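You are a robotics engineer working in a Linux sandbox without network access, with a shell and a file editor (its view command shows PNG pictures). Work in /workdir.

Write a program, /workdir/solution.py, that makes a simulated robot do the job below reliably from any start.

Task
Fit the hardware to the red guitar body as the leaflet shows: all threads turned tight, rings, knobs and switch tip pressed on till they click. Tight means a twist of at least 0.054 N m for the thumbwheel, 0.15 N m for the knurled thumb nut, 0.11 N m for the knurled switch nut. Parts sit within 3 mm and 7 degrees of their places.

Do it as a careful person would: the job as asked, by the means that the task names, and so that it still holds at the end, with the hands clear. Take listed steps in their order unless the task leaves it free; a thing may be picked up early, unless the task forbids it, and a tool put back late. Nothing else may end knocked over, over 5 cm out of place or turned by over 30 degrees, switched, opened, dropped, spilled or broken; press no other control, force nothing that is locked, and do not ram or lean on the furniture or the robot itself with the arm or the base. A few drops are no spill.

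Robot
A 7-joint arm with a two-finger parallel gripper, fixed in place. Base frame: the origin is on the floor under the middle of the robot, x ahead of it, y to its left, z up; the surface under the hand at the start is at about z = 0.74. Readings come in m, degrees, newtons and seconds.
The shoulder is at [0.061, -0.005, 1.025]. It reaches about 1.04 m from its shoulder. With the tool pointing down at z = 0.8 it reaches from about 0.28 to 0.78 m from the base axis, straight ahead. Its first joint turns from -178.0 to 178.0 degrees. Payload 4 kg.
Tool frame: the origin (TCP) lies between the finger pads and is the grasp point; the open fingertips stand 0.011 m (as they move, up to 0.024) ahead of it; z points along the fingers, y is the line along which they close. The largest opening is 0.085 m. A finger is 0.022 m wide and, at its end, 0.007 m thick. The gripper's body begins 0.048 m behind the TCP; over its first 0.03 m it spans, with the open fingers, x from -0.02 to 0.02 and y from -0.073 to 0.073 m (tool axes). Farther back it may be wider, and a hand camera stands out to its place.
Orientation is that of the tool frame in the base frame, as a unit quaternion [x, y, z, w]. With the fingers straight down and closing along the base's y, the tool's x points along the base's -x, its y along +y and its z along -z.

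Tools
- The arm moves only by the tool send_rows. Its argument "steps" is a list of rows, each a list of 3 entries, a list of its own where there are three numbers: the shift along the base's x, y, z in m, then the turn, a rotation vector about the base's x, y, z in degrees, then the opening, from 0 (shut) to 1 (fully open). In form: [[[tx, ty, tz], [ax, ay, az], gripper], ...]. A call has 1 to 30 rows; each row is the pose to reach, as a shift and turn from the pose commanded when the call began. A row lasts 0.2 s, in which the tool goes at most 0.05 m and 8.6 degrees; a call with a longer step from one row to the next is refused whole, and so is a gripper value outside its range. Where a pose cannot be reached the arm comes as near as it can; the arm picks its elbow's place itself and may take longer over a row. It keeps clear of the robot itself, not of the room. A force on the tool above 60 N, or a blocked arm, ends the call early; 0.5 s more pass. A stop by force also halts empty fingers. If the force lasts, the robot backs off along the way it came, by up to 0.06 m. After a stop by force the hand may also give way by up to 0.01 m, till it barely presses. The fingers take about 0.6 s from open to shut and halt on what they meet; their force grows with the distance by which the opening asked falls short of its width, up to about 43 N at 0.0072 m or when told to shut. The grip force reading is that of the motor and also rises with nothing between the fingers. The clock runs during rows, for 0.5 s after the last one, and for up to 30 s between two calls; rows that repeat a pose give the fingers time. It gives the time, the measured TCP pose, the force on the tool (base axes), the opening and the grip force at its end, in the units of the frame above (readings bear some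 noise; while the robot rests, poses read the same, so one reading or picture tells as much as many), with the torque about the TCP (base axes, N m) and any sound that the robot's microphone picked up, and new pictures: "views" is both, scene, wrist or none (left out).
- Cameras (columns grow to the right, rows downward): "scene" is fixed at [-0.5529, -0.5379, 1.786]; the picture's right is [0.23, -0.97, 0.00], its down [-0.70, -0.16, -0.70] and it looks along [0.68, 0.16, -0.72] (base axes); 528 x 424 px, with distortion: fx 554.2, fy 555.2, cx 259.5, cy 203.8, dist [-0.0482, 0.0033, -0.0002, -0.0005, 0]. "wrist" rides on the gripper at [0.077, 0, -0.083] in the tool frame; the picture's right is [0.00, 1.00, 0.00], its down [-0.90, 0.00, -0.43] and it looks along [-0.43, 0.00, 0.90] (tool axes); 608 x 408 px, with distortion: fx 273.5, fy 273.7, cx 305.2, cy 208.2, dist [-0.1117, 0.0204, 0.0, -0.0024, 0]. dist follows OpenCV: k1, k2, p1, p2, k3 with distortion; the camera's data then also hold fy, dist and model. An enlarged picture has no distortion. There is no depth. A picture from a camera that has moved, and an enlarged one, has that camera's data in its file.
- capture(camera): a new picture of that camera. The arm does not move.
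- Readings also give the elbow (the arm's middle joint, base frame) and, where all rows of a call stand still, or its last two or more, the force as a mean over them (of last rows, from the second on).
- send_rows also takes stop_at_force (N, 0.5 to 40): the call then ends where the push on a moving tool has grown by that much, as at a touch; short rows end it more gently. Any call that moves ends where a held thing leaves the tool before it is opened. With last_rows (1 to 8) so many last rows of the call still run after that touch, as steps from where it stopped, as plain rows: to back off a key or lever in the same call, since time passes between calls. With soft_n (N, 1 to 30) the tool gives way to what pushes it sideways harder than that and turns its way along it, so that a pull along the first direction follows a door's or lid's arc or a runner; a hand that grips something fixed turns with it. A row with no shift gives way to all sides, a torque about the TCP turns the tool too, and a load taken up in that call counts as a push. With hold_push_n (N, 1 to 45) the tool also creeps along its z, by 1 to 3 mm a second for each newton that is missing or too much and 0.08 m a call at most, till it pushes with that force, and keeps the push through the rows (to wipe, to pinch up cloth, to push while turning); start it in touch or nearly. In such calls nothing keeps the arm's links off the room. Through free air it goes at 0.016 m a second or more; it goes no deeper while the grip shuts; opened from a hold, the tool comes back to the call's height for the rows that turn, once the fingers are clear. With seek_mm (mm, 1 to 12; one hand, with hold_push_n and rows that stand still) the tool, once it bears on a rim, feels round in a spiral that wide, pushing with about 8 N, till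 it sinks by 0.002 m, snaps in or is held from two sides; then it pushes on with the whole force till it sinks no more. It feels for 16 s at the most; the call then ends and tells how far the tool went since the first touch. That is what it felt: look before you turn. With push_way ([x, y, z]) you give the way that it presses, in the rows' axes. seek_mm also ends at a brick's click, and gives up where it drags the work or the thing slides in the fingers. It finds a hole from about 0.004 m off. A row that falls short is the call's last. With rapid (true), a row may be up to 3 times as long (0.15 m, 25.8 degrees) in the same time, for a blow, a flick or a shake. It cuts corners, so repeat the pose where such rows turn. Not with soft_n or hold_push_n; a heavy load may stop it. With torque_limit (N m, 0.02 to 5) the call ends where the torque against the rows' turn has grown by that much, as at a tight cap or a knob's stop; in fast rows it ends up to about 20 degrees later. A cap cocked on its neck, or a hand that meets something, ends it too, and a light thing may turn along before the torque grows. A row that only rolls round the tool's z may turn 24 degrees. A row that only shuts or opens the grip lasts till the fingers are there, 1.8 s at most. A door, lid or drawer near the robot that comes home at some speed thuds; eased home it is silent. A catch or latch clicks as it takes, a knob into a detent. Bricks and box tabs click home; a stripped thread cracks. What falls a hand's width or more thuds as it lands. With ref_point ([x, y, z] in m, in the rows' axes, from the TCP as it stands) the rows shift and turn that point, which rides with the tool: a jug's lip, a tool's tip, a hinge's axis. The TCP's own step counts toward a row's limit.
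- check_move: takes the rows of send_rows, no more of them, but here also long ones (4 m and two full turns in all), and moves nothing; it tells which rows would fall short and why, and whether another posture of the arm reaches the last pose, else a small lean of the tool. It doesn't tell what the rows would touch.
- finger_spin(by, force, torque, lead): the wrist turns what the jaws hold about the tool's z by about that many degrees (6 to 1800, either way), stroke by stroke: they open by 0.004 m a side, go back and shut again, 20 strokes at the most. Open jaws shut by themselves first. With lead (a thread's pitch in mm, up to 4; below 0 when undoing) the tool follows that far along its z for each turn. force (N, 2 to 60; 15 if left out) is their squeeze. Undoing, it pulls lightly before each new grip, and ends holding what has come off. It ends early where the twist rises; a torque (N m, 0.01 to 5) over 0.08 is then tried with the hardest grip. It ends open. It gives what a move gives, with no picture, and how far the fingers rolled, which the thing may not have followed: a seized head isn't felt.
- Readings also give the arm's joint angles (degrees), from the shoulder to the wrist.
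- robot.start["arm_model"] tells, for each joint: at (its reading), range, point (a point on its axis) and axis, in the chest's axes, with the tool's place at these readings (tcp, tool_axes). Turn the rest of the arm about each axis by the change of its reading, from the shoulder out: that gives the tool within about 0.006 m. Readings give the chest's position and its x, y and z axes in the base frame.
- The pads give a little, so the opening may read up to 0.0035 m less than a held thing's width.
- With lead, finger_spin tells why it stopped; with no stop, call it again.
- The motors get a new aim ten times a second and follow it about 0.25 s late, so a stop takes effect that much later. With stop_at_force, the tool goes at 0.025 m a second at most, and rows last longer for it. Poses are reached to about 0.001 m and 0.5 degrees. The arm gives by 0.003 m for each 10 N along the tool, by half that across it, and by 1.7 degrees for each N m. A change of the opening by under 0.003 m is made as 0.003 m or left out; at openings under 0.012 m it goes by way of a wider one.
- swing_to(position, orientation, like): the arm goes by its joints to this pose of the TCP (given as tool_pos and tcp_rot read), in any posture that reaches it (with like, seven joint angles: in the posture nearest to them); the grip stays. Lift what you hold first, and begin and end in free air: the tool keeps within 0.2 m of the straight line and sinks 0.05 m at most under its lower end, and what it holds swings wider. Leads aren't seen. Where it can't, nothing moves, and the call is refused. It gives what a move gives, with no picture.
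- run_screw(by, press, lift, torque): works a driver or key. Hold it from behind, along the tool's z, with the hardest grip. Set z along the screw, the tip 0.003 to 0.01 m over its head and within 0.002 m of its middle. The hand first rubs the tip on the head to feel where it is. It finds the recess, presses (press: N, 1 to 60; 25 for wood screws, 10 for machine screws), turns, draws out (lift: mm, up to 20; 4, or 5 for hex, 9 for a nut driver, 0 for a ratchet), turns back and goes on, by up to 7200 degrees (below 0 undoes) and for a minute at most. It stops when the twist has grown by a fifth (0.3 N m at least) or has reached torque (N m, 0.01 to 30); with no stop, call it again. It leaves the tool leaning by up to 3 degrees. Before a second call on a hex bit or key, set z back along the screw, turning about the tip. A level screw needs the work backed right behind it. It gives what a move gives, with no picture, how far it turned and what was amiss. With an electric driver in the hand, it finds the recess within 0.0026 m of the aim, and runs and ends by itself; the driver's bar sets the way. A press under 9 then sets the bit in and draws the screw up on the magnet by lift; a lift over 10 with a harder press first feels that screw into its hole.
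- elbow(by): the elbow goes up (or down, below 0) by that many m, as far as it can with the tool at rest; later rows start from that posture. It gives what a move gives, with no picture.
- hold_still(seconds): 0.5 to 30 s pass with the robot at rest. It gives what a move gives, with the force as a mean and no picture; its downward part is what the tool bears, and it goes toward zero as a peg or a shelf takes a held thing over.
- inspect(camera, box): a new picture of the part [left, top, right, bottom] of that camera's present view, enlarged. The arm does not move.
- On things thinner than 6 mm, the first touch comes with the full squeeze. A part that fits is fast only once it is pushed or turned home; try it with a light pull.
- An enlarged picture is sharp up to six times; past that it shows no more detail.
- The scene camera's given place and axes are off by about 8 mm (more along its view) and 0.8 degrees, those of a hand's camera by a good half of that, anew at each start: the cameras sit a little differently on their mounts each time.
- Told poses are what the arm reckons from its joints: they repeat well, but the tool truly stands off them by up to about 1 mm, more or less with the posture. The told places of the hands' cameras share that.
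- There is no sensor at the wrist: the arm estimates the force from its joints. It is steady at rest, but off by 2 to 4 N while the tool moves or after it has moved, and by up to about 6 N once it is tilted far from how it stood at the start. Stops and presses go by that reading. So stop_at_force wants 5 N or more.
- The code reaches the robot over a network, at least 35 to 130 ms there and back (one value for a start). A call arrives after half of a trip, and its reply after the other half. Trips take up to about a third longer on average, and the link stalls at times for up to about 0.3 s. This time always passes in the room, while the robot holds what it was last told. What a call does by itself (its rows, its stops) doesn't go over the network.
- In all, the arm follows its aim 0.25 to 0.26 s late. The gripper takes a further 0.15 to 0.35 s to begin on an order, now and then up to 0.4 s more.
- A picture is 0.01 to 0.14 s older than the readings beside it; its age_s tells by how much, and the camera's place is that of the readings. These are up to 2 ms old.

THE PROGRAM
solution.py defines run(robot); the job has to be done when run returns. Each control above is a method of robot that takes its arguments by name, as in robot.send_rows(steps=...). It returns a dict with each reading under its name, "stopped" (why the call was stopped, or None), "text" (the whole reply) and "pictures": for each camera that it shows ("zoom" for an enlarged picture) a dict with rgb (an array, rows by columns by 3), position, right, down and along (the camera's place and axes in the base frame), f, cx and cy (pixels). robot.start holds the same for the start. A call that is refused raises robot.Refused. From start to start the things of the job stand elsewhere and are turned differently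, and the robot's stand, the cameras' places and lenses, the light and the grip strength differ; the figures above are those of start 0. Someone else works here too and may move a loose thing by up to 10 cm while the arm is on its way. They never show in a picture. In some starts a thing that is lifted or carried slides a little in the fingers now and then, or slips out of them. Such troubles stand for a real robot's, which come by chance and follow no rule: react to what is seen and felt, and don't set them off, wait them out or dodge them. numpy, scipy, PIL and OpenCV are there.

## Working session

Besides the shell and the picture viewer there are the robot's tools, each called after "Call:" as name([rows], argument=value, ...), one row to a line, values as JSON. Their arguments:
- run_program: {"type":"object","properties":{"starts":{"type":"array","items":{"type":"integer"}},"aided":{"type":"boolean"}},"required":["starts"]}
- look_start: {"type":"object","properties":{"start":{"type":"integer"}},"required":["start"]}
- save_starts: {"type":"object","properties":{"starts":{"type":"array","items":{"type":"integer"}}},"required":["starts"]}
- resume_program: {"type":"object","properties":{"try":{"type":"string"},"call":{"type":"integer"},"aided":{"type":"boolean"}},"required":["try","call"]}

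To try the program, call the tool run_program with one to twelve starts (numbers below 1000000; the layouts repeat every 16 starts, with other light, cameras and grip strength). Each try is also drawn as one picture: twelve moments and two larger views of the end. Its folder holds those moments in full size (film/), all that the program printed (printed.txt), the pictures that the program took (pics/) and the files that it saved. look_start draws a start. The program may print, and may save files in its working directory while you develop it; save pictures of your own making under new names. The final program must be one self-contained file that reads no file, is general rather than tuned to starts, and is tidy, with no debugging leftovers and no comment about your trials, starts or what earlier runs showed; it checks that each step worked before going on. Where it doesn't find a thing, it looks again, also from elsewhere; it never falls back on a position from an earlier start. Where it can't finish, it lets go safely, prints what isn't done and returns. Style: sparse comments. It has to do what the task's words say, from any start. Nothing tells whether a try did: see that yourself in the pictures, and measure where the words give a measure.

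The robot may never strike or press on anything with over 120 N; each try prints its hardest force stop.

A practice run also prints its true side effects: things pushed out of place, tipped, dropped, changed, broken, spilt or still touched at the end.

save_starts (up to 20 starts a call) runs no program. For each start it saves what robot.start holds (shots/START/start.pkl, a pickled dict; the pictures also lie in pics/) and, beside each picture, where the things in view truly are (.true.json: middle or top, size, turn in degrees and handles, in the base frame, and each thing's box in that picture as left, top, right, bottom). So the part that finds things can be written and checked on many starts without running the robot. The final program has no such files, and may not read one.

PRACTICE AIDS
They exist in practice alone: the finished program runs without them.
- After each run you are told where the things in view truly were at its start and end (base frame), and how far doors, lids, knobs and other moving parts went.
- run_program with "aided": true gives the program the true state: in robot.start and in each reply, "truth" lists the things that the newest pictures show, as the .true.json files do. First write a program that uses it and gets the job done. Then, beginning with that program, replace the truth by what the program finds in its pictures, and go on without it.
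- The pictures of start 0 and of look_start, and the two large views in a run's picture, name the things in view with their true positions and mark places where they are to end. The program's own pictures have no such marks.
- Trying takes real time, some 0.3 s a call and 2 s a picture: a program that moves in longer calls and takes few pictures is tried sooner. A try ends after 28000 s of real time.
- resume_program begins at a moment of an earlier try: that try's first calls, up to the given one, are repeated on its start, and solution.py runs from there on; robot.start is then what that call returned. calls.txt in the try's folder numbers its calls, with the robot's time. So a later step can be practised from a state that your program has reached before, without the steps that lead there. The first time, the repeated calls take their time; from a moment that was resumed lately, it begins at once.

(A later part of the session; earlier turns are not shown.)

```bash
cd /workdir; wc -l src/*.py dev/*.py; cat dev/devtools.py; cat dev/e10.py; cat dev/sum.sh; cat dev/p.sh; cat dev/mkres.py
```

```text
   140 src/10_geometry.py
    97 src/20_view.py
   102 src/30_shapes.py
   110 src/35_kinds.py
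   173 src/40_fit.py
   129 src/45_find.py
   141 src/47_hunt.py
    92 src/50_room.py
   203 src/60_hand.py
   132 src/70_grips.py
   246 src/80_bench.py
   189 src/85_handling.py
   313 src/87_fitting.py
    17 src/90_run.py
    27 dev/_lim.py
     2 dev/_state.py
    81 dev/devtools.py
    14 dev/e1.py
    26 dev/e10.py
    22 dev/e11.py
    21 dev/e12.py
    17 dev/e2.py
    24 dev/e3.py
    28 dev/e4.py
    16 dev/e5.py
    38 dev/e6.py
    21 dev/e7.py
    11 dev/e8.py
    16 dev/e9.py
    58 dev/fit0.py
     0 dev/fixstart.py
    10 dev/geo.py
    45 dev/lib0.py
    19 dev/m1.py
    10 dev/m2.py
     6 dev/m3.py
    25 dev/m4.py
    29 dev/m5.py
    20 dev/m6.py
    20 dev/m7.py
     6 dev/mkres.py
    25 dev/off.py
    10 dev/show.py
     8 dev/sub.py
    28 dev/t_body.py
     9 dev/t_col.py
    57 dev/t_dims.py
    23 dev/t_find.py
    16 dev/t_grips.py
    23 dev/t_h18.py
    26 dev/t_hind.py
    17 dev/t_hunt.py
    21 dev/t_hunt2.py
    14 dev/t_leaf.py
    13 dev/t_near.py
    17 dev/t_out.py
    22 dev/t_post.py
    10 dev/t_reach.py
    13 dev/t_rest.py
    14 dev/t_room.py
    10 dev/t_shapes.py
    33 dev/t_tip.py
    33 dev/t_top.py
    13 dev/t_top2.py
    13 dev/t_tp.py
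     4 dev/t_v.py
    12 dev/t_w6.py
    12 dev/tile.py
    12 dev/v1.py
    10 dev/v2.py
     6 dev/v3.py
  3220 total

import pickle, time as _time, traceback as _tb, sys as _sys
LOG=[];VERBOSE=[1];CALLS=[0];FITS=[]
np.set_printoptions(precision=1,suppress=True,linewidth=200)
def keep(tag, view, **k):
    LOG.append(dict(tag=tag,call=CALLS[0],pic=dict(jpg=cv2.imencode('.jpg',np.ascontiguousarray(view.rgb),[cv2.IMWRITE_JPEG_QUALITY,92])[1].tobytes(),f=view.f,cx=view.centre[0],cy=view.centre[1],dist=view.k),camera=view.camera,tool=view.tool,opening=view.opening,**k))
def dump(**k):
    pickle.dump(dict(log=LOG,**k),open('log.pkl','wb'))
KNOWN={'clock','tool_pos','tcp_rot','wrist_force','torque','grip_width','grip_force','joint angles','elbow','chest position','chest axes','stopped','text','pictures','truth','arm_model','stops so far'}
class Traced:
    def __init__(s,r):
        s.r=r;s.start=r.start;s.Refused=r.Refused;s.bench=None
        if 'STATE' in globals():
            s.start=dict(r.start);s.start['arm_model']=STATE['arm_model'];CALLS[0]=STATE['call']
            s.start['pictures']=dict(wrist=dict(STATE['lens'],rgb=np.zeros((408,608,3),np.uint8)))
            if 'tool_pos' not in s.start: s.start.update(STATE['reply'])
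    def __getattr__(s,n):
        f=getattr(s.r,n)
        def g(**k):
            r=f(**k);CALLS[0]+=1
            x={a:v for a,v in r.items() if a not in KNOWN and not a.startswith(('joints allow','stopped in','mean f')) and n!='elbow'}
            if n=='check_move':
                if 'every row' not in r['text']: print('   check',r['text'][:110])
            elif n not in('inspect','elbow') and (VERBOSE[0]>1 or VERBOSE[0] and (r.get('stopped') or x or n not in('send_rows','swing_to') or len(k)>1 and n=='send_rows' and 'torque_limit' not in k and k.get('stop_at_force')!=15)):
                b=s.bench.body if s.bench and s.bench.body is not None else np.eye(4)
                print(f"   #{CALLS[0]} {n[:4]} {' '.join(f'{a[:6]}={v}' for a,v in k.items() if a not in('steps','push_way','position','like','orientation'))} p{carried(inverse(b),r['tool_pos'])*1e3} F{np.array(r['wrist_force'])} w{r['grip_width']*1e3:.1f} j={r['joint angles'][5]:.0f},{r['joint angles'][6]:.0f}",(r['stopped'] or '').replace('stopped in ','').replace('the force on the tool changed by as much as was asked','touch').split(';')[0][:70],x or '')
            return r
        return g
def rel(b,P):
    Q=inverse(b)@P;return f"{Q[:3,3]*1e3} rot{np.degrees(rotvec(Q))}"
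def state(f):
    return dict(call=CALLS[0],arm_model=f.robot.start['arm_model'],lens={k:v for k,v in f.hand.lens.items() if k!='rgb'},reply={k:v for k,v in f.hand.reply.items() if k not in('pictures','truth')},body=f.body,table=f.table,mount=f.hand.mount,leaflet=f.leaflet,order=f.hand.order,offsets=f.hand.offsets,
      parts={g:[(p.kind.name,p.pose,getattr(p,'colour',None),getattr(p,'score',1)) for p in L if p] for g,L in(('loose',f.loose),('fitted',f.fitted),('held',[f.held]))})
def restore(f,S):
    K={k.name:k for k in KINDS+RESTS}
    f.body,f.hand.mount,f.leaflet,f.hand.order,f.hand.offsets=S['body'],S['mount'],S['leaflet'],S['order'],S['offsets']
    f.table=S.get('table',lifted(f.body,-BODY_HEIGHT))
    def mk(n,P,c,s):
        p=Part(K[n],P,[]);p.colour,p.score=c,s;return p
    f.loose,f.fitted,held=([mk(*a) for a in S['parts'][g]] for g in('loose','fitted','held'));f.held=held[0] if held else None
def mark(f,name):
    pickle.dump(state(f),open(f'state_{CALLS[0]}.pkl','wb'));print(f'== {name} at call {CALLS[0]} t={f.hand.reply["clock"]:.0f}')
_look=Hand.look
def _l(s,p):
    v=_look(s,p);keep('look',v,by=_sys._getframe(3).f_code.co_name);return v
Hand.look=_l
_support=support
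def support(views,shape,pose):
    r=_support(views,shape,pose);FITS.append((r,pose));del FITS[:-4];return r
def _wrap(name,show,before=lambda s,a:None):
    g=getattr(Fitter,name)
    def h(s,*a,**k):
        b=before(s,a)
        try: r=g(s,*a,**k)
        except Setback:
            print(f' [{CALLS[0]}] {name} FAILED sup',[round(float(x),2) for x,_ in FITS[-2:]]);raise
        print(f' [{CALLS[0]}] {name}',show(s,a,r,b));return r
    setattr(Fitter,name,h)
_wrap('watch',lambda s,a,r,b:f"{rel(s.table,a[0].pose)} sup {FITS[-1][0]:.2f}")
_wrap('approach',lambda s,a,r,b:f"{a[0].kind.name} final={r.final} risk={r.risk:.1f} cost={r.cost:.1f} tilt={tilt_of(r.tool):.0f} width={r.width*1e3:.0f} open={r.opening*1e3:.0f} held={r.held[:3,3]*1e3}")
_wrap('grasp',lambda s,a,r,b:f"w={s.hand.width*1e3:.1f} g={s.hand.reply['grip_force']:.0f}")
_wrap('set_aside',lambda s,a,r,b:rel(s.body,s.loose[-1].pose))
_wrap('check_body',lambda s,a,r,b:f'{rel(b,s.body)} seen {[(round(float(x),2),rel(b,P)) for x,P in FITS[-3:] if x==max(y for y,_ in FITS[-3:])][:1]}',lambda s,a:s.body)
PATIENCE=4200
_unflip=Hand.unflip
def _u(s):
    print(' UNFLIP',s.reply['joint angles']);_unflip(s);print(' ->',s.reply['joint angles'])
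Hand.unflip=_u
for _n in('scan','hunt'): _wrap(_n,lambda s,a,r,b:f"{np.array(a[1:4])*[1e3,1e3,1]} found {[(p.kind.name,rel(s.table,p.pose),round(float(p.score),2)) for p in s.loose[b:]]}",lambda s,a:len(s.loose))
_wrap('sight_body',lambda s,a,r,b:f"{((inverse(b)@r)[:2,3]*1e3)} sup {FITS[-2][0]:.2f} {FITS[-1][0]:.2f}",lambda s,a:s.body)
_wrap('check_hold',lambda s,a,r,b:f"shift {(s.held.pose-b)[:3,3]*1e3} rot {np.degrees(rotvec(s.held.pose@inverse(b)))} sup {[round(float(x),2) for x,_ in FITS[-3:]]} w={s.hand.width*1e3:.1f}",lambda s,a:s.held.pose.copy())
_wrap('insert',lambda s,a,r,b:'foot '+rel(r,s.hand.pose@s.held.pose))
_wrap('hindrance',lambda s,a,r,b:r and r.kind.name)
_wrap('take_stock',lambda s,a,r,b:[k.name for k in s.missing])
_wrap('tamp',lambda s,a,r,b:r)
_wrap('tighten',lambda s,a,r,b:f'{r} calls {CALLS[0]-b}',lambda s,a:CALLS[0])
_wrap('sits',lambda s,a,r,b:f"{r} {rel(s.placed.pose,FITS[-1][1])} sup {FITS[-1][0]:.2f}")
_conf=Hunt.confirmed
def _c(s,poses,sv):
    p=_conf(s,poses,sv);print(f'   suspect n={len(poses)} top={s.merit([s.view],poses[0]):.2f} score={p.score:.2f} at {carried(s.relief.back,p.middle)*1e3} z.up={p.pose[2,2]:.2f}');return p
Hunt.confirmed=_c
_rough=rough_body
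def rough_body(v):
    r=_rough(v);print('rough',round(float(r[0]),2));return r
_loc=locate_body
def locate_body(*a):
    r=_loc(*a);print('loc',round(float(r[0]),2),end=' ');return r
_cal=calibrate
def calibrate(*a):
    r=_cal(*a);print('cal',round(r[2]*1e3,2));return r
def run(robot):
    R=Traced(robot);f=Fitter(R);R.bench=f;hand=f.hand
    try:
        if 'STATE' in globals(): restore(f,STATE)
        else:
            f.persist(f.find_body);f.persist(f.survey);print([(p.kind.name,round(float(p.score),2)) for p in f.loose],f.leaflet,'MISSING',[k.name for k in f.missing]);mark(f,'surveyed')
        for job in JOBS[len(f.fitted):globals().get('LIMIT')]:
            print('=====',job.name,job.at)
            f.persist(f.fit,job);mark(f,'done')
    except Exception: _tb.print_exc(file=_sys.stdout)
    try:
        f.withdraw()
        for x in (-.11,.06):
            hand.order=.085;f.travel(hand.aimed(carried(f.body,[x,0,0]),.3,heading(f.body[:3,1]),15));hand.look(carried(f.body,box([x-.1,x+.1],[-.13,.13],[0])))
    except Exception: _tb.print_exc(file=_sys.stdout)
    dump()
    print(' '*3000);print('FITTED',len(f.fitted))
#!/bin/bash
# usage: sum.sh RUNPREFIX  -> setbacks per start
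for d in /workdir/runs/$1*; do echo "--- $(basename $d) $(grep -c '^== done' $d/printed.txt) done, $(grep '^== ' $d/printed.txt | tail -1 | sed 's/.*t=//') s"
awk '/^=====/{job=$2" "$3" "$4} /^Setback|Error|Defeat:/{print NR": ["job"] "$0} /MISSING/{sub(/.*MISSING/,""); if($0!=" []")print "MISSING"$0}' $d/printed.txt | cut -c1-140 | sed 's/Setback: //' | head -${2:-14}; done
#!/bin/bash
# usage: p.sh RUN_START ranges [width]
sed -n "$2" /workdir/runs/$1/printed.txt | sed -e 's/the twist at the wrist rose to the torque asked for/TIGHT/; s/by=20 //; s/ lead=0.05//; s/fingers rolled/roll/; s/  */ /g; s/\[ /[/g; s/ \]/]/g; s/-0\. /0 /g; s/\. / /g; s/\.\]/]/g; s/send stop_a=/stop/' | cut -c1-${3:-150}
# usage: mkres.py rundir call exp.py  -> solution.py with STATE embedded
import sys,base64,subprocess
d,c,e=sys.argv[1:4]
b=base64.b64encode(open(f'/workdir/runs/{d}/state_{c}.pkl','rb').read()).decode()
open('/workdir/dev/_state.py','w').write(f"import base64\nSTATE=pickle.loads(base64.b64decode('{b}'))\n")
subprocess.run(['/workdir/mk.sh','dev/devtools.py','dev/_state.py',e])
```

```bash
cd /workdir; sed -i 's/^def locate_body(\*a):/def locate_body(*a,**k):/; s/r=_loc(\*a);/r=_loc(*a,**k);/' dev/devtools.py dev/e10.py; grep -n "_loc" dev/*.py | head; cat src/10_geometry.py src/20_view.py src/30_shapes.py src/35_kinds.py
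```

```text
dev/_lim.py:5:_loc=locate_body
dev/_lim.py:7:    r=_loc(*a);print('loc',round(float(r[0]),2),end=' ');return r
dev/e10.py:4:_loc=locate_body
dev/e10.py:6:    r=_loc(*a,**k);print('loc',round(float(r[0]),2),end=' ');return r
"""Fits the hardware to the red guitar body in the leaflet's order."""
from collections import namedtuple
from functools import lru_cache
from itertools import islice, product

import cv2
import numpy as np
from scipy import fft, ndimage
from scipy.spatial import ConvexHull
from scipy.spatial.transform import Rotation

MM = 1e-3
TABLE_Z = 0.74
BODY_HEIGHT = 0.046
UP = np.array([0.0, 0.0, 1.0])


class Setback(Exception):
    """A step did not work out; it may be tried again."""


class Defeat(Exception):
    """The job cannot be finished."""


# ---------------------------------------------------------------- geometry

def frame(p=(0, 0, 0), rot=None):
    T = np.eye(4)
    T[:3, 3] = p
    if rot is not None:
        T[:3, :3] = rot
    return T


def rotation(vector):
    return cv2.Rodrigues(np.asarray(vector, float))[0]


def rotvec(R):
    return Rotation.from_matrix(R[:3, :3]).as_rotvec()


def about(axis, degrees):
    return frame(rot=rotation(np.eye(3)[axis] * np.radians(degrees)))


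def level(p, yaw=0.0):
    return frame(p) @ about(2, yaw)


def nudge(v):
    return frame(v[:3], rotation(v[3:6]))


def inverse(T):
    return frame(-T[:3, :3].T @ T[:3, 3], T[:3, :3].T)


def carried(T, points):
    return np.asarray(points) @ T[:3, :3].T + T[:3, 3]


def lifted(T, height):
    return frame(UP * height) @ T


def unit(v):
    return v / (np.linalg.norm(v, axis=-1, keepdims=True) + 1e-18)


def wrapped(degrees, period=360.0):
    return (degrees + period / 2) % period - period / 2


def heading(v):
    return np.degrees(np.arctan2(v[1], v[0]))


def tilt_of(T):
    return np.degrees(np.arccos(np.clip(abs(T[2, 2]), 0, 1)))


def posture(T):
    """How a part lies: 0 on its foot, 1 on its side, 2 upside down."""
    return int(T[2, 2] < 0.5) + int(T[2, 2] < -0.5)


def apart(A, B):
    return np.linalg.norm(A[:3, 3] - B[:3, 3])


def alike(A, B, distance, degrees):
    return apart(A, B) < distance and np.degrees(np.linalg.norm(rotvec(A @ inverse(B)))) < degrees


def arc(a, b):
    """Rotation vector that takes direction a to b the short way."""
    axis = np.cross(a, b) + (0, -1e-9, 0)
    return unit(axis) * np.arctan2(np.linalg.norm(axis), np.dot(a, b))


def pointing(p, yaw, lean=0.0):
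    """Tool pose, fingers down, camera side toward yaw; lean tips the fingers toward that side."""
    return level(p, yaw) @ about(0, 180) @ about(1, lean)


def circle(diameter, x=0.0, y=0.0, n=36):
    t = np.arange(n) * 2 * np.pi / n
    return np.c_[x + diameter / 2 * np.cos(t), y + diameter / 2 * np.sin(t)]


def rounded(a, b, r, x=0.0, y=0.0):
    corners = []
    for k, (sx, sy) in enumerate([(1, 1), (-1, 1), (-1, -1), (1, -1)]):
        t = np.linspace(0, np.pi / 2, 7) + k * np.pi / 2
        corners.append(np.c_[x + sx * (a / 2 - r) + r * np.cos(t), y + sy * (b / 2 - r) + r * np.sin(t)])
    return np.vstack(corners)


def along(outline, z, step):
    """Evenly spaced points and tangents (m) on a closed outline given in mm."""
    ring = np.vstack([outline, outline[:1]]).astype(float)
    s = np.r_[0, np.cumsum(np.linalg.norm(np.diff(ring, axis=0), axis=1))]
    n = max(12, int(s[-1] / step))
    at = (np.arange(n) + 0.5) * s[-1] / n

    def point(t):
        return np.c_[np.interp(t % s[-1], s, ring[:, 0]), np.interp(t % s[-1], s, ring[:, 1]), np.full(n, z)]
    return point(at) * MM, unit(point(at + 0.3) - point(at - 0.3))


def padded(points, margin):
    return np.vstack([points + (x, y, 0) for x in (-margin, margin) for y in (-margin, margin)])


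def grid(xs, ys, z=0.0):
    x, y = np.meshgrid(xs, ys)
    return np.stack([x, y, np.full_like(x, z, dtype=float)], axis=-1)


# ---------------------------------------------------------------- pictures

NOMINAL_MOUNT = frame([0.077, 0, -0.0824]) @ about(1, -25.47) @ about(2, 90)


def told_pose(picture):
    axes = np.array([picture[k] for k in ("right", "down", "along")]).T
    return frame(picture["position"], Rotation.from_matrix(axes).as_matrix())


class View:
    """A picture and the pose of its camera."""

    def __init__(self, picture, camera, tool=None, opening=None):
        self.rgb = picture["rgb"]
        self.smooth = cv2.GaussianBlur(self.rgb.astype(np.float32), (0, 0), 0.9)
        self.size = np.array(self.rgb.shape[1::-1])
        self.f = picture["f"]
        self.centre = np.array([picture["cx"], picture["cy"]])
        self.k = picture.get("dist", (0, 0))[:2]
        self.camera, self.tool, self.opening = camera, tool, opening
        self.screens = []
        self.clear = np.ones(self.rgb.shape[:2], np.uint8)
        if tool is not None:
            for box in finger_boxes(opening, 0.001):
                self.blank(carried(tool, box))

    def blank(self, corners):
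        hull = cv2.convexHull(np.clip(self.project(corners), -9000, 9000).astype(np.int32))
        cv2.fillConvexPoly(self.clear, hull, 0)

    def project(self, points, camera=None):
        q = carried(inverse(self.camera if camera is None else camera), points)
        n = q[..., :2] / np.maximum(q[..., 2:], 0.005)
        if self.k[0]:
            r2 = np.minimum((n * n).sum(-1, keepdims=True), 2.0)
            n = n * (1 + self.k[0] * r2 + self.k[1] * r2 * r2)
        return n * self.f + self.centre

    def shows(self, uv, margin=3):
        inside = ((uv >= margin) & (uv < self.size - 1 - margin)).all(-1)
        i = np.clip(uv, 0, self.size - 1).astype(int)
        return inside & (self.clear[i[..., 1], i[..., 0]] > 0)

    def screened(self, points):
        """Which points lie behind the posed shapes listed in screens."""
        hidden = np.zeros(len(points), bool)
        for shape, pose in self.screens:
            back = inverse(pose)
            for solid in shape.solids:
                hidden |= solid.hides(carried(back, points), carried(back, self.camera[:3, 3]))
        return hidden

    def sample(self, uv):
        flat = uv.astype(np.float32).reshape(len(uv), -1, 2)
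        colours = cv2.remap(self.smooth, flat, None, cv2.INTER_LINEAR, borderMode=cv2.BORDER_REPLICATE)
        return colours.reshape(uv.shape[:-1] + (3,))

    def rectified(self, points):
        uv = self.project(points)
        return self.sample(uv), self.shows(uv)


def fingertip(opening):
    """How far the fingertips stand ahead of the TCP."""
    return 0.0104 + np.sqrt(0.0575 ** 2 - (opening / 2 - 0.0055) ** 2) - 0.044


def box(x, y, z):
    return np.array([(a, b, c) for a in x for b in y for c in z], float)


def finger_boxes(opening, grow=0.0):
    """Corners of convex pieces that enclose the two fingers, in the tool frame, from the tips back."""
    tip, y = fingertip(opening), opening / 2

    def section(x, inner, outer, z):
        return box([-x - grow, x + grow], [inner - grow / 2, outer + grow], [z + grow])
    heel, knee = section(0.0135, y, y + 0.021, tip - 0.034), section(0.02, y, y + 0.033, tip - 0.046)
    pieces = [(section(0.011, y, y + 0.0075, tip), section(0.011, y, y + 0.0075, tip - 0.038)),
              (section(0.008, y + 0.006, y + 0.014, tip - 0.009), heel), (heel, knee),
              (knee, section(0.02, 0, y / 3 + 0.063, -0.075)),
              (section(0.02, 0, y / 3 + 0.063, -0.075), section(0.02, 0, y / 3 + 0.055, -0.097))]
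    return [np.vstack(piece) * (1, side, 1) for piece in pieces for side in (1, -1)]


def correlate(field, templates):
    """Slides each centred template over the field."""
    h, w = field.shape
    size = [fft.next_fast_len(n + len(templates[0])) for n in (h, w)]
    spectrum = fft.fft2(field.astype(np.complex64), size)
    for template in templates:
        c = len(template) // 2
        kernel = fft.fft2(np.conj(template[::-1, ::-1]).astype(np.complex64), size)
        yield fft.ifft2(spectrum * kernel).real[c:c + h, c:c + w]


# ---------------------------------------------------------------- shapes (mm, z up from the foot)

class Solid:
    """A convex prism, or a cone where the upper outline is scaled.

    Foot tells whether the lower rim shows, and top whether the upper one is sharp enough to show from above.
    """

    def __init__(self, outline, z0, z1, taper=1.0, step=1.5, foot=True, top=True):
        self.outline, self.z0, self.z1, self.foot, self.top = np.asarray(outline, float), z0, z1, foot, top
        self.lower, self.tangent = along(self.outline, z0, step)
        middle = self.outline.mean(0) * MM
        self.upper = np.c_[middle + (self.lower[:, :2] - middle) * taper, np.full(len(self.lower), z1 * MM)]
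        self.normal = unit(np.cross(self.tangent, self.upper - self.lower))
        self.round = np.ptp(np.linalg.norm(self.outline - self.outline.mean(0), axis=1)) < 0.1
        self.rungs = np.linspace(0, 1, int((z1 - z0) / step) + 2)[1:-1, None]
        thin = max(1, len(self.lower) // 40)
        self.corners = np.vstack([self.lower[::thin], self.upper[::thin]])
        self.planes = np.unique(ConvexHull(self.corners).equations.round(6), axis=0)

    def edges(self, eye):
        facing = ((eye - self.lower) * self.normal).sum(1)
        front, from_side = facing > 0, abs(unit(eye)[2]) < 0.6
        top = (front | (eye[2] > self.z1 * MM)) & (self.top or unit(eye)[2] < 0.6)
        foot = (front | (eye[2] < self.z0 * MM)) & self.foot
        yield self.upper[top], self.tangent[top]
        yield self.lower[foot], self.tangent[foot]
        if self.round or from_side:
            for i in np.flatnonzero(front != np.roll(front, 1)):
                w = facing[i] / (facing[i] - facing[i - 1])
                a, b = ((1 - w) * ring[i] + w * ring[i - 1] for ring in (self.lower, self.upper))
                yield a + self.rungs * (b - a), np.tile(unit(b - a), (len(self.rungs), 1))

    def hides(self, points, eye):
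        depth = points @ self.planes[:, :3].T + self.planes[:, 3] + 0.3 * MM
        rate = (eye - points) @ self.planes[:, :3].T
        t = -depth / np.where(np.abs(rate) < 1e-12, 1e-12, rate)
        return np.where(rate < 0, t, 0).max(1).clip(0) < np.where(rate >= 0, t, 1).min(1)


class Shape:
    """Solids, and lines drawn on their tops and under their foot (holes, studs)."""

    def __init__(self, solids, marks=(), step=1.2, under=()):
        self.solids = solids
        self.marks = [along(outline, z, step) for outline, z in marks]
        self.under = [along(outline, z, step) for outline, z in under]

    def edges(self, eye):
        groups = [(None, p, t) for p, t in self.marks if eye[2] > p[0, 2]]
        groups += [(None, p, t) for p, t in self.under if eye[2] < p[0, 2]]
        groups += [(solid, p, t) for solid in self.solids for p, t in solid.edges(eye)]
        points, tangents = [], []
        for owner, p, t in groups:
            for solid in self.solids:
                if solid is not owner and len(p):
                    free = ~solid.hides(p, eye)
                    p, t = p[free], t[free]
            points.append(p)
            tangents.append(t)
        return np.vstack(points), np.vstack(tangents)


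BODY_OUTLINE = np.array([
    (-224, 0), (-219, -58), (-203, -102), (-178, -134), (-150, -152), (-120, -156), (-88, -153), (-55, -141),
    (-20, -118), (15, -103), (45, -104), (80, -113), (115, -118), (141, -112), (150, -96), (138, -80),
    (110, -66), (101, -52), (110, -37), (152, -33), (152, 30), (140, 55), (172, 78), (182, 102), (165, 123),
    (135, 130), (100, 125), (65, 113), (30, 107), (-5, 115), (-45, 138), (-80, 152), (-115, 157), (-148, 152),
    (-178, 136), (-203, 104), (-219, 60)], float)
STUDS = [(-133, 41), (-133, -41)]
POSTS = [(-89, 37), (-89, -37)]
SWITCH = (129, 92)
POTS = [(-177, -84), (-134, -113), (-83, -113), (-35, -92)]
PEGS = [(5, -61), (53, -84), (93, -69)]
CAVITIES = [(-45, 0), (45, 0)]
CAVITY_DEPTH = 20
NECK_POCKET = rounded(78, 54, 4, 119, 0), -16
FREE_PATCHES = [(-183, 5), (15, 76), (-105, 103)]
TABLE_PATCHES = [*product(range(-415, -270, 28), range(-145, 210, 32)), *product(range(240, 381, 28), range(-145, 60, 32))]
RIMS = {at: (rounded(39.3, 71.3, 3, *at), 0) for at in CAVITIES}
CAVITY_RIMS = Shape([], RIMS.values(), step=2.5)
CAVITY_WALLS = Shape([Solid(rounded(*block, 0.1, x + dx, dy), -CAVITY_DEPTH, 0, step=10) for x, _ in CAVITIES
                      for block, dx, dy in [((24, 120), -31.7, 0), ((24, 120), 31.7, 0),
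                                            ((80, 40), 0, -55.7), ((80, 40), 0, 55.7)]])


def collar(at, diameter, z0, z1):
    return [Solid(circle(diameter, *at), z0, z1, step=0.8, foot=False)]


def pin(at, diameter, z0, z1, chamfer, top):
    return collar(at, diameter, z0, z1 - chamfer) + [
        Solid(circle(diameter, *at), z1 - chamfer, z1, top / diameter, 0.6, foot=False)]


FITTINGS = {at: collar(at, 13.4, 0, 2.1) + pin(at, 7.9, 2.1, 21.1, 1.6, 6) for at in STUDS}
FITTINGS.update({at: collar(at, 9.4, 0, 3.1) + pin(at, 4, 3.1, 19.1, 1.3, 2) for at in POSTS})
FITTINGS.update({at: collar(at, 10.5, 0, 7.2) + pin(at, 4.4, 7.2, 13.2, 1.3, 2.6) for at in PEGS})
FITTINGS.update({at: pin(at, 6, 2.3, 12.2, 1.3, 4.2) for at in POTS})
FITTINGS[SWITCH] = pin(SWITCH, 11.7, 0, 9, 1.3, 10) + collar(SWITCH, 5.9, 9, 12.1) + pin(SWITCH, 3.6, 12.1, 21, 1.1, 2.2)
BODY_FEATURES = Shape(sum(FITTINGS.values(), []), RIMS.values())


def disc(diameter, height, hole):
    return Shape([Solid(circle(diameter), 0, height, step=0.8)], [(circle(hole), height)], 0.8, [(circle(hole), 0)])


def holes(diameter, places, z):
    return [(circle(diameter, *at), z) for at in places]


GUARD_OUTLINE = np.array([
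    (-59, 10), (-56.4, 2.9), (-50.7, -4.7), (-43.6, -10), (-34.3, -13.6), (-22.1, -16.4), (0, -20.4), (20.7, -23.6),
    (37.9, -25.3), (49.3, -25.3), (55.7, -22.9), (59.6, -17.9), (59.4, -10.7), (56.4, -1.4), (50.7, 7.9),
    (43.9, 16.1), (33.6, 20.1), (17.9, 23.1), (0, 24.4), (-22, 24.4), (-42.1, 23.1), (-53.6, 20.7), (-59.6, 16.7)])
GUARD_HOLES = [(-43.8, 12.4), (4.2, -10.6), (44.2, 4.4)]
POLES = [(x, y) for x in (-9, 9) for y in (-25, -15, -5, 5, 15, 25)]
SADDLES = [rounded(5.1, 8.3, 0.5, 0, y) for y in np.arange(-2.5, 3) * 10.5]


def rest(a, b, pegs):
    """A dark plate with stepped pegs."""
    solids = [Solid(rounded(a, b, 0.1), 0, 1.3, foot=False)]
    for x, y, shoulder, pin in pegs:
        solids += [Solid(circle(shoulder, x, y), 1.3, 8, foot=False), Solid(circle(pin, x, y), 8, 13, foot=False)]
    return Shape(solids)


def blue(rgb):
    return rgb[2] > 1.45 * rgb[0]


def red(rgb):
    return (rgb[0] > 1.3 * rgb[1]) & (rgb[1] - rgb[2] < 0.2 * (rgb[0] - rgb[2]))


def orange(rgb):
    return rgb[0] > 1.2 * rgb[1] and rgb[0] > 1.9 * rgb[2]


def golden(rgb):
    return rgb[0] > 1.5 * rgb[2]


def neutral(rgb):
    return not blue(rgb) and not golden(rgb)


def dark(rgb):
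    return neutral(rgb) and rgb.mean() < 135


def pale(rgb):
    return neutral(rgb) and rgb.mean() > 120


class Kind:
    """A sort of thing. Period is the turn after which it looks the same, 0 where it is round."""

    def __init__(self, name, count, shape, period, tint=None, perch=0, reversible=False, lies=0):
        self.name, self.count, self.shape, self.period, self.tint = name, count, shape, period, tint
        self.perch, self.reversible = perch * MM, reversible
        self.corners = np.vstack([solid.corners for solid in shape.solids])
        self.inside = np.vstack([self.corners * (s, s, 1) for s in (1, 0.7, 0.4, 0.1)])
        self.height = self.corners[:, 2].max()
        self.width, self.length = sorted(np.ptp(self.corners[:, :2], axis=0))
        self.middle = frame(UP * self.height / 2)
        self.postures = [np.eye(4), self.resting((-1, 0, 0)), self.resting(-UP)]
        self.preferred = self.postures[lies:] + self.postures[:lies]
        self.lying = self.preferred[0]
        self.radius = np.linalg.norm(carried(self.lying, self.corners)[:, :2], axis=1).max()

    def resting(self, up):
        """Its pose on the ground over the origin with the given direction of its own upward."""
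        pose = frame(rot=rotation(arc(up, UP))) @ inverse(self.middle)
        return lifted(pose, -carried(pose, self.corners)[:, 2].min())

    def tipped(self, lying):
        """A pose from which it falls into a posture, over an edge along its length."""
        return self.resting((about(1, 32) @ lying)[2, :3])

    def plain(self, pose):
        """The one of a pose's look-alikes that has its top up if it can, and its -x side above its +x side."""
        if self.reversible and pose[2, 2] < 0:
            pose = pose @ self.middle @ about(1, 180) @ inverse(self.middle)
        turn = heading(-pose[2])
        return pose @ about(2, turn - wrapped(turn, self.period) if self.period else turn)


WHEEL = Kind("thumbwheel", 2, disc(17.8, 5, 4.6), 0, perch=4, reversible=True)
THUMB_NUT = Kind("thumb nut", 2, disc(20.8, 10, 8.6), 0, reversible=True)
SWITCH_NUT = Kind("switch nut", 1, disc(18.8, 6.5, 12.6), 0, reversible=True)
WASHER = Kind("switch washer", 1, disc(36, 2, 12.8), 0, pale, perch=6, reversible=True)
KNOB = Kind("knob", 4, Shape([Solid(circle(24.85), 0, 12.9, 0.99, 0.8)], step=0.5, under=[(circle(6.6), 0)]), 0)
TIP = Kind("switch tip", 1, Shape([Solid(circle(9.3), 0, 14.4, step=0.6), Solid(circle(9.3), 14.4, 17.5, 0.57, 0.6, False)],
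                                  step=0.6, under=[(circle(4.2), 0)]), 0, orange, lies=1)
PAD = Kind("pad", 2, Shape([Solid(rounded(37.2, 69.1, 3.5), 0.8, 7.8)]), 180, blue, reversible=True)
PICKUP = Kind("pickup", 2, Shape([Solid(rounded(37.7, 69.6, 4), 0.7, 21.5)], holes(4.9, POLES, 22.2), 2.0), 180, neutral)
RING = Kind("ring", 2, Shape([Solid(rounded(47.6, 87.7, 3.2), 0.3, 7)], [(rounded(39.2, 71.2, 3), 7)], 1.5,
                             [(rounded(39.2, 71.2, 3), 0.3)]), 180, pale, reversible=True)
TAILPIECE = Kind("tailpiece", 1, Shape(
    [Solid(rounded(18.4, 103, 9.1), 0, 7.6), Solid(rounded(15.5, 57, 2), 7.6, 14.5, foot=False, top=False)],
    holes(9.1, [(0, -41), (0, 41)], 7.6), 0.7, holes(9.1, [(0, -41), (0, 41)], 0)), 180)
BRIDGE = Kind("bridge", 1, Shape(
    [Solid(rounded(11.9, 87.2, 5.9), 0, 10)] + [Solid(saddle, 10, 12.8, foot=False) for saddle in SADDLES],
    holes(5, [(0, -37), (0, 37)], 10), 0.6, holes(5, [(0, -37), (0, 37)], 0)), 180)
GUARD = Kind("pickguard", 1, Shape([Solid(GUARD_OUTLINE, 0.6, 2.5)], holes(5, GUARD_HOLES, 2.5), 0.5), 360, pale, 8)
KINDS = [GUARD, RING, PICKUP, PAD, TAILPIECE, BRIDGE, WASHER, THUMB_NUT, SWITCH_NUT, WHEEL, KNOB, TIP]
RESTS = [Kind("strip", 2, rest(23.8, 73.5, [(0, 24.7, 14, 7), (0, -25.3, 10.6, 3)]), 360, dark),
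         Kind("plate", 1, rest(78.5, 73.5, [(-27.3, -15, 19, 11), (27, -24.8, 16, 11), (20.4, 24.7, 8.6, 3)]),
              360, dark)]
```

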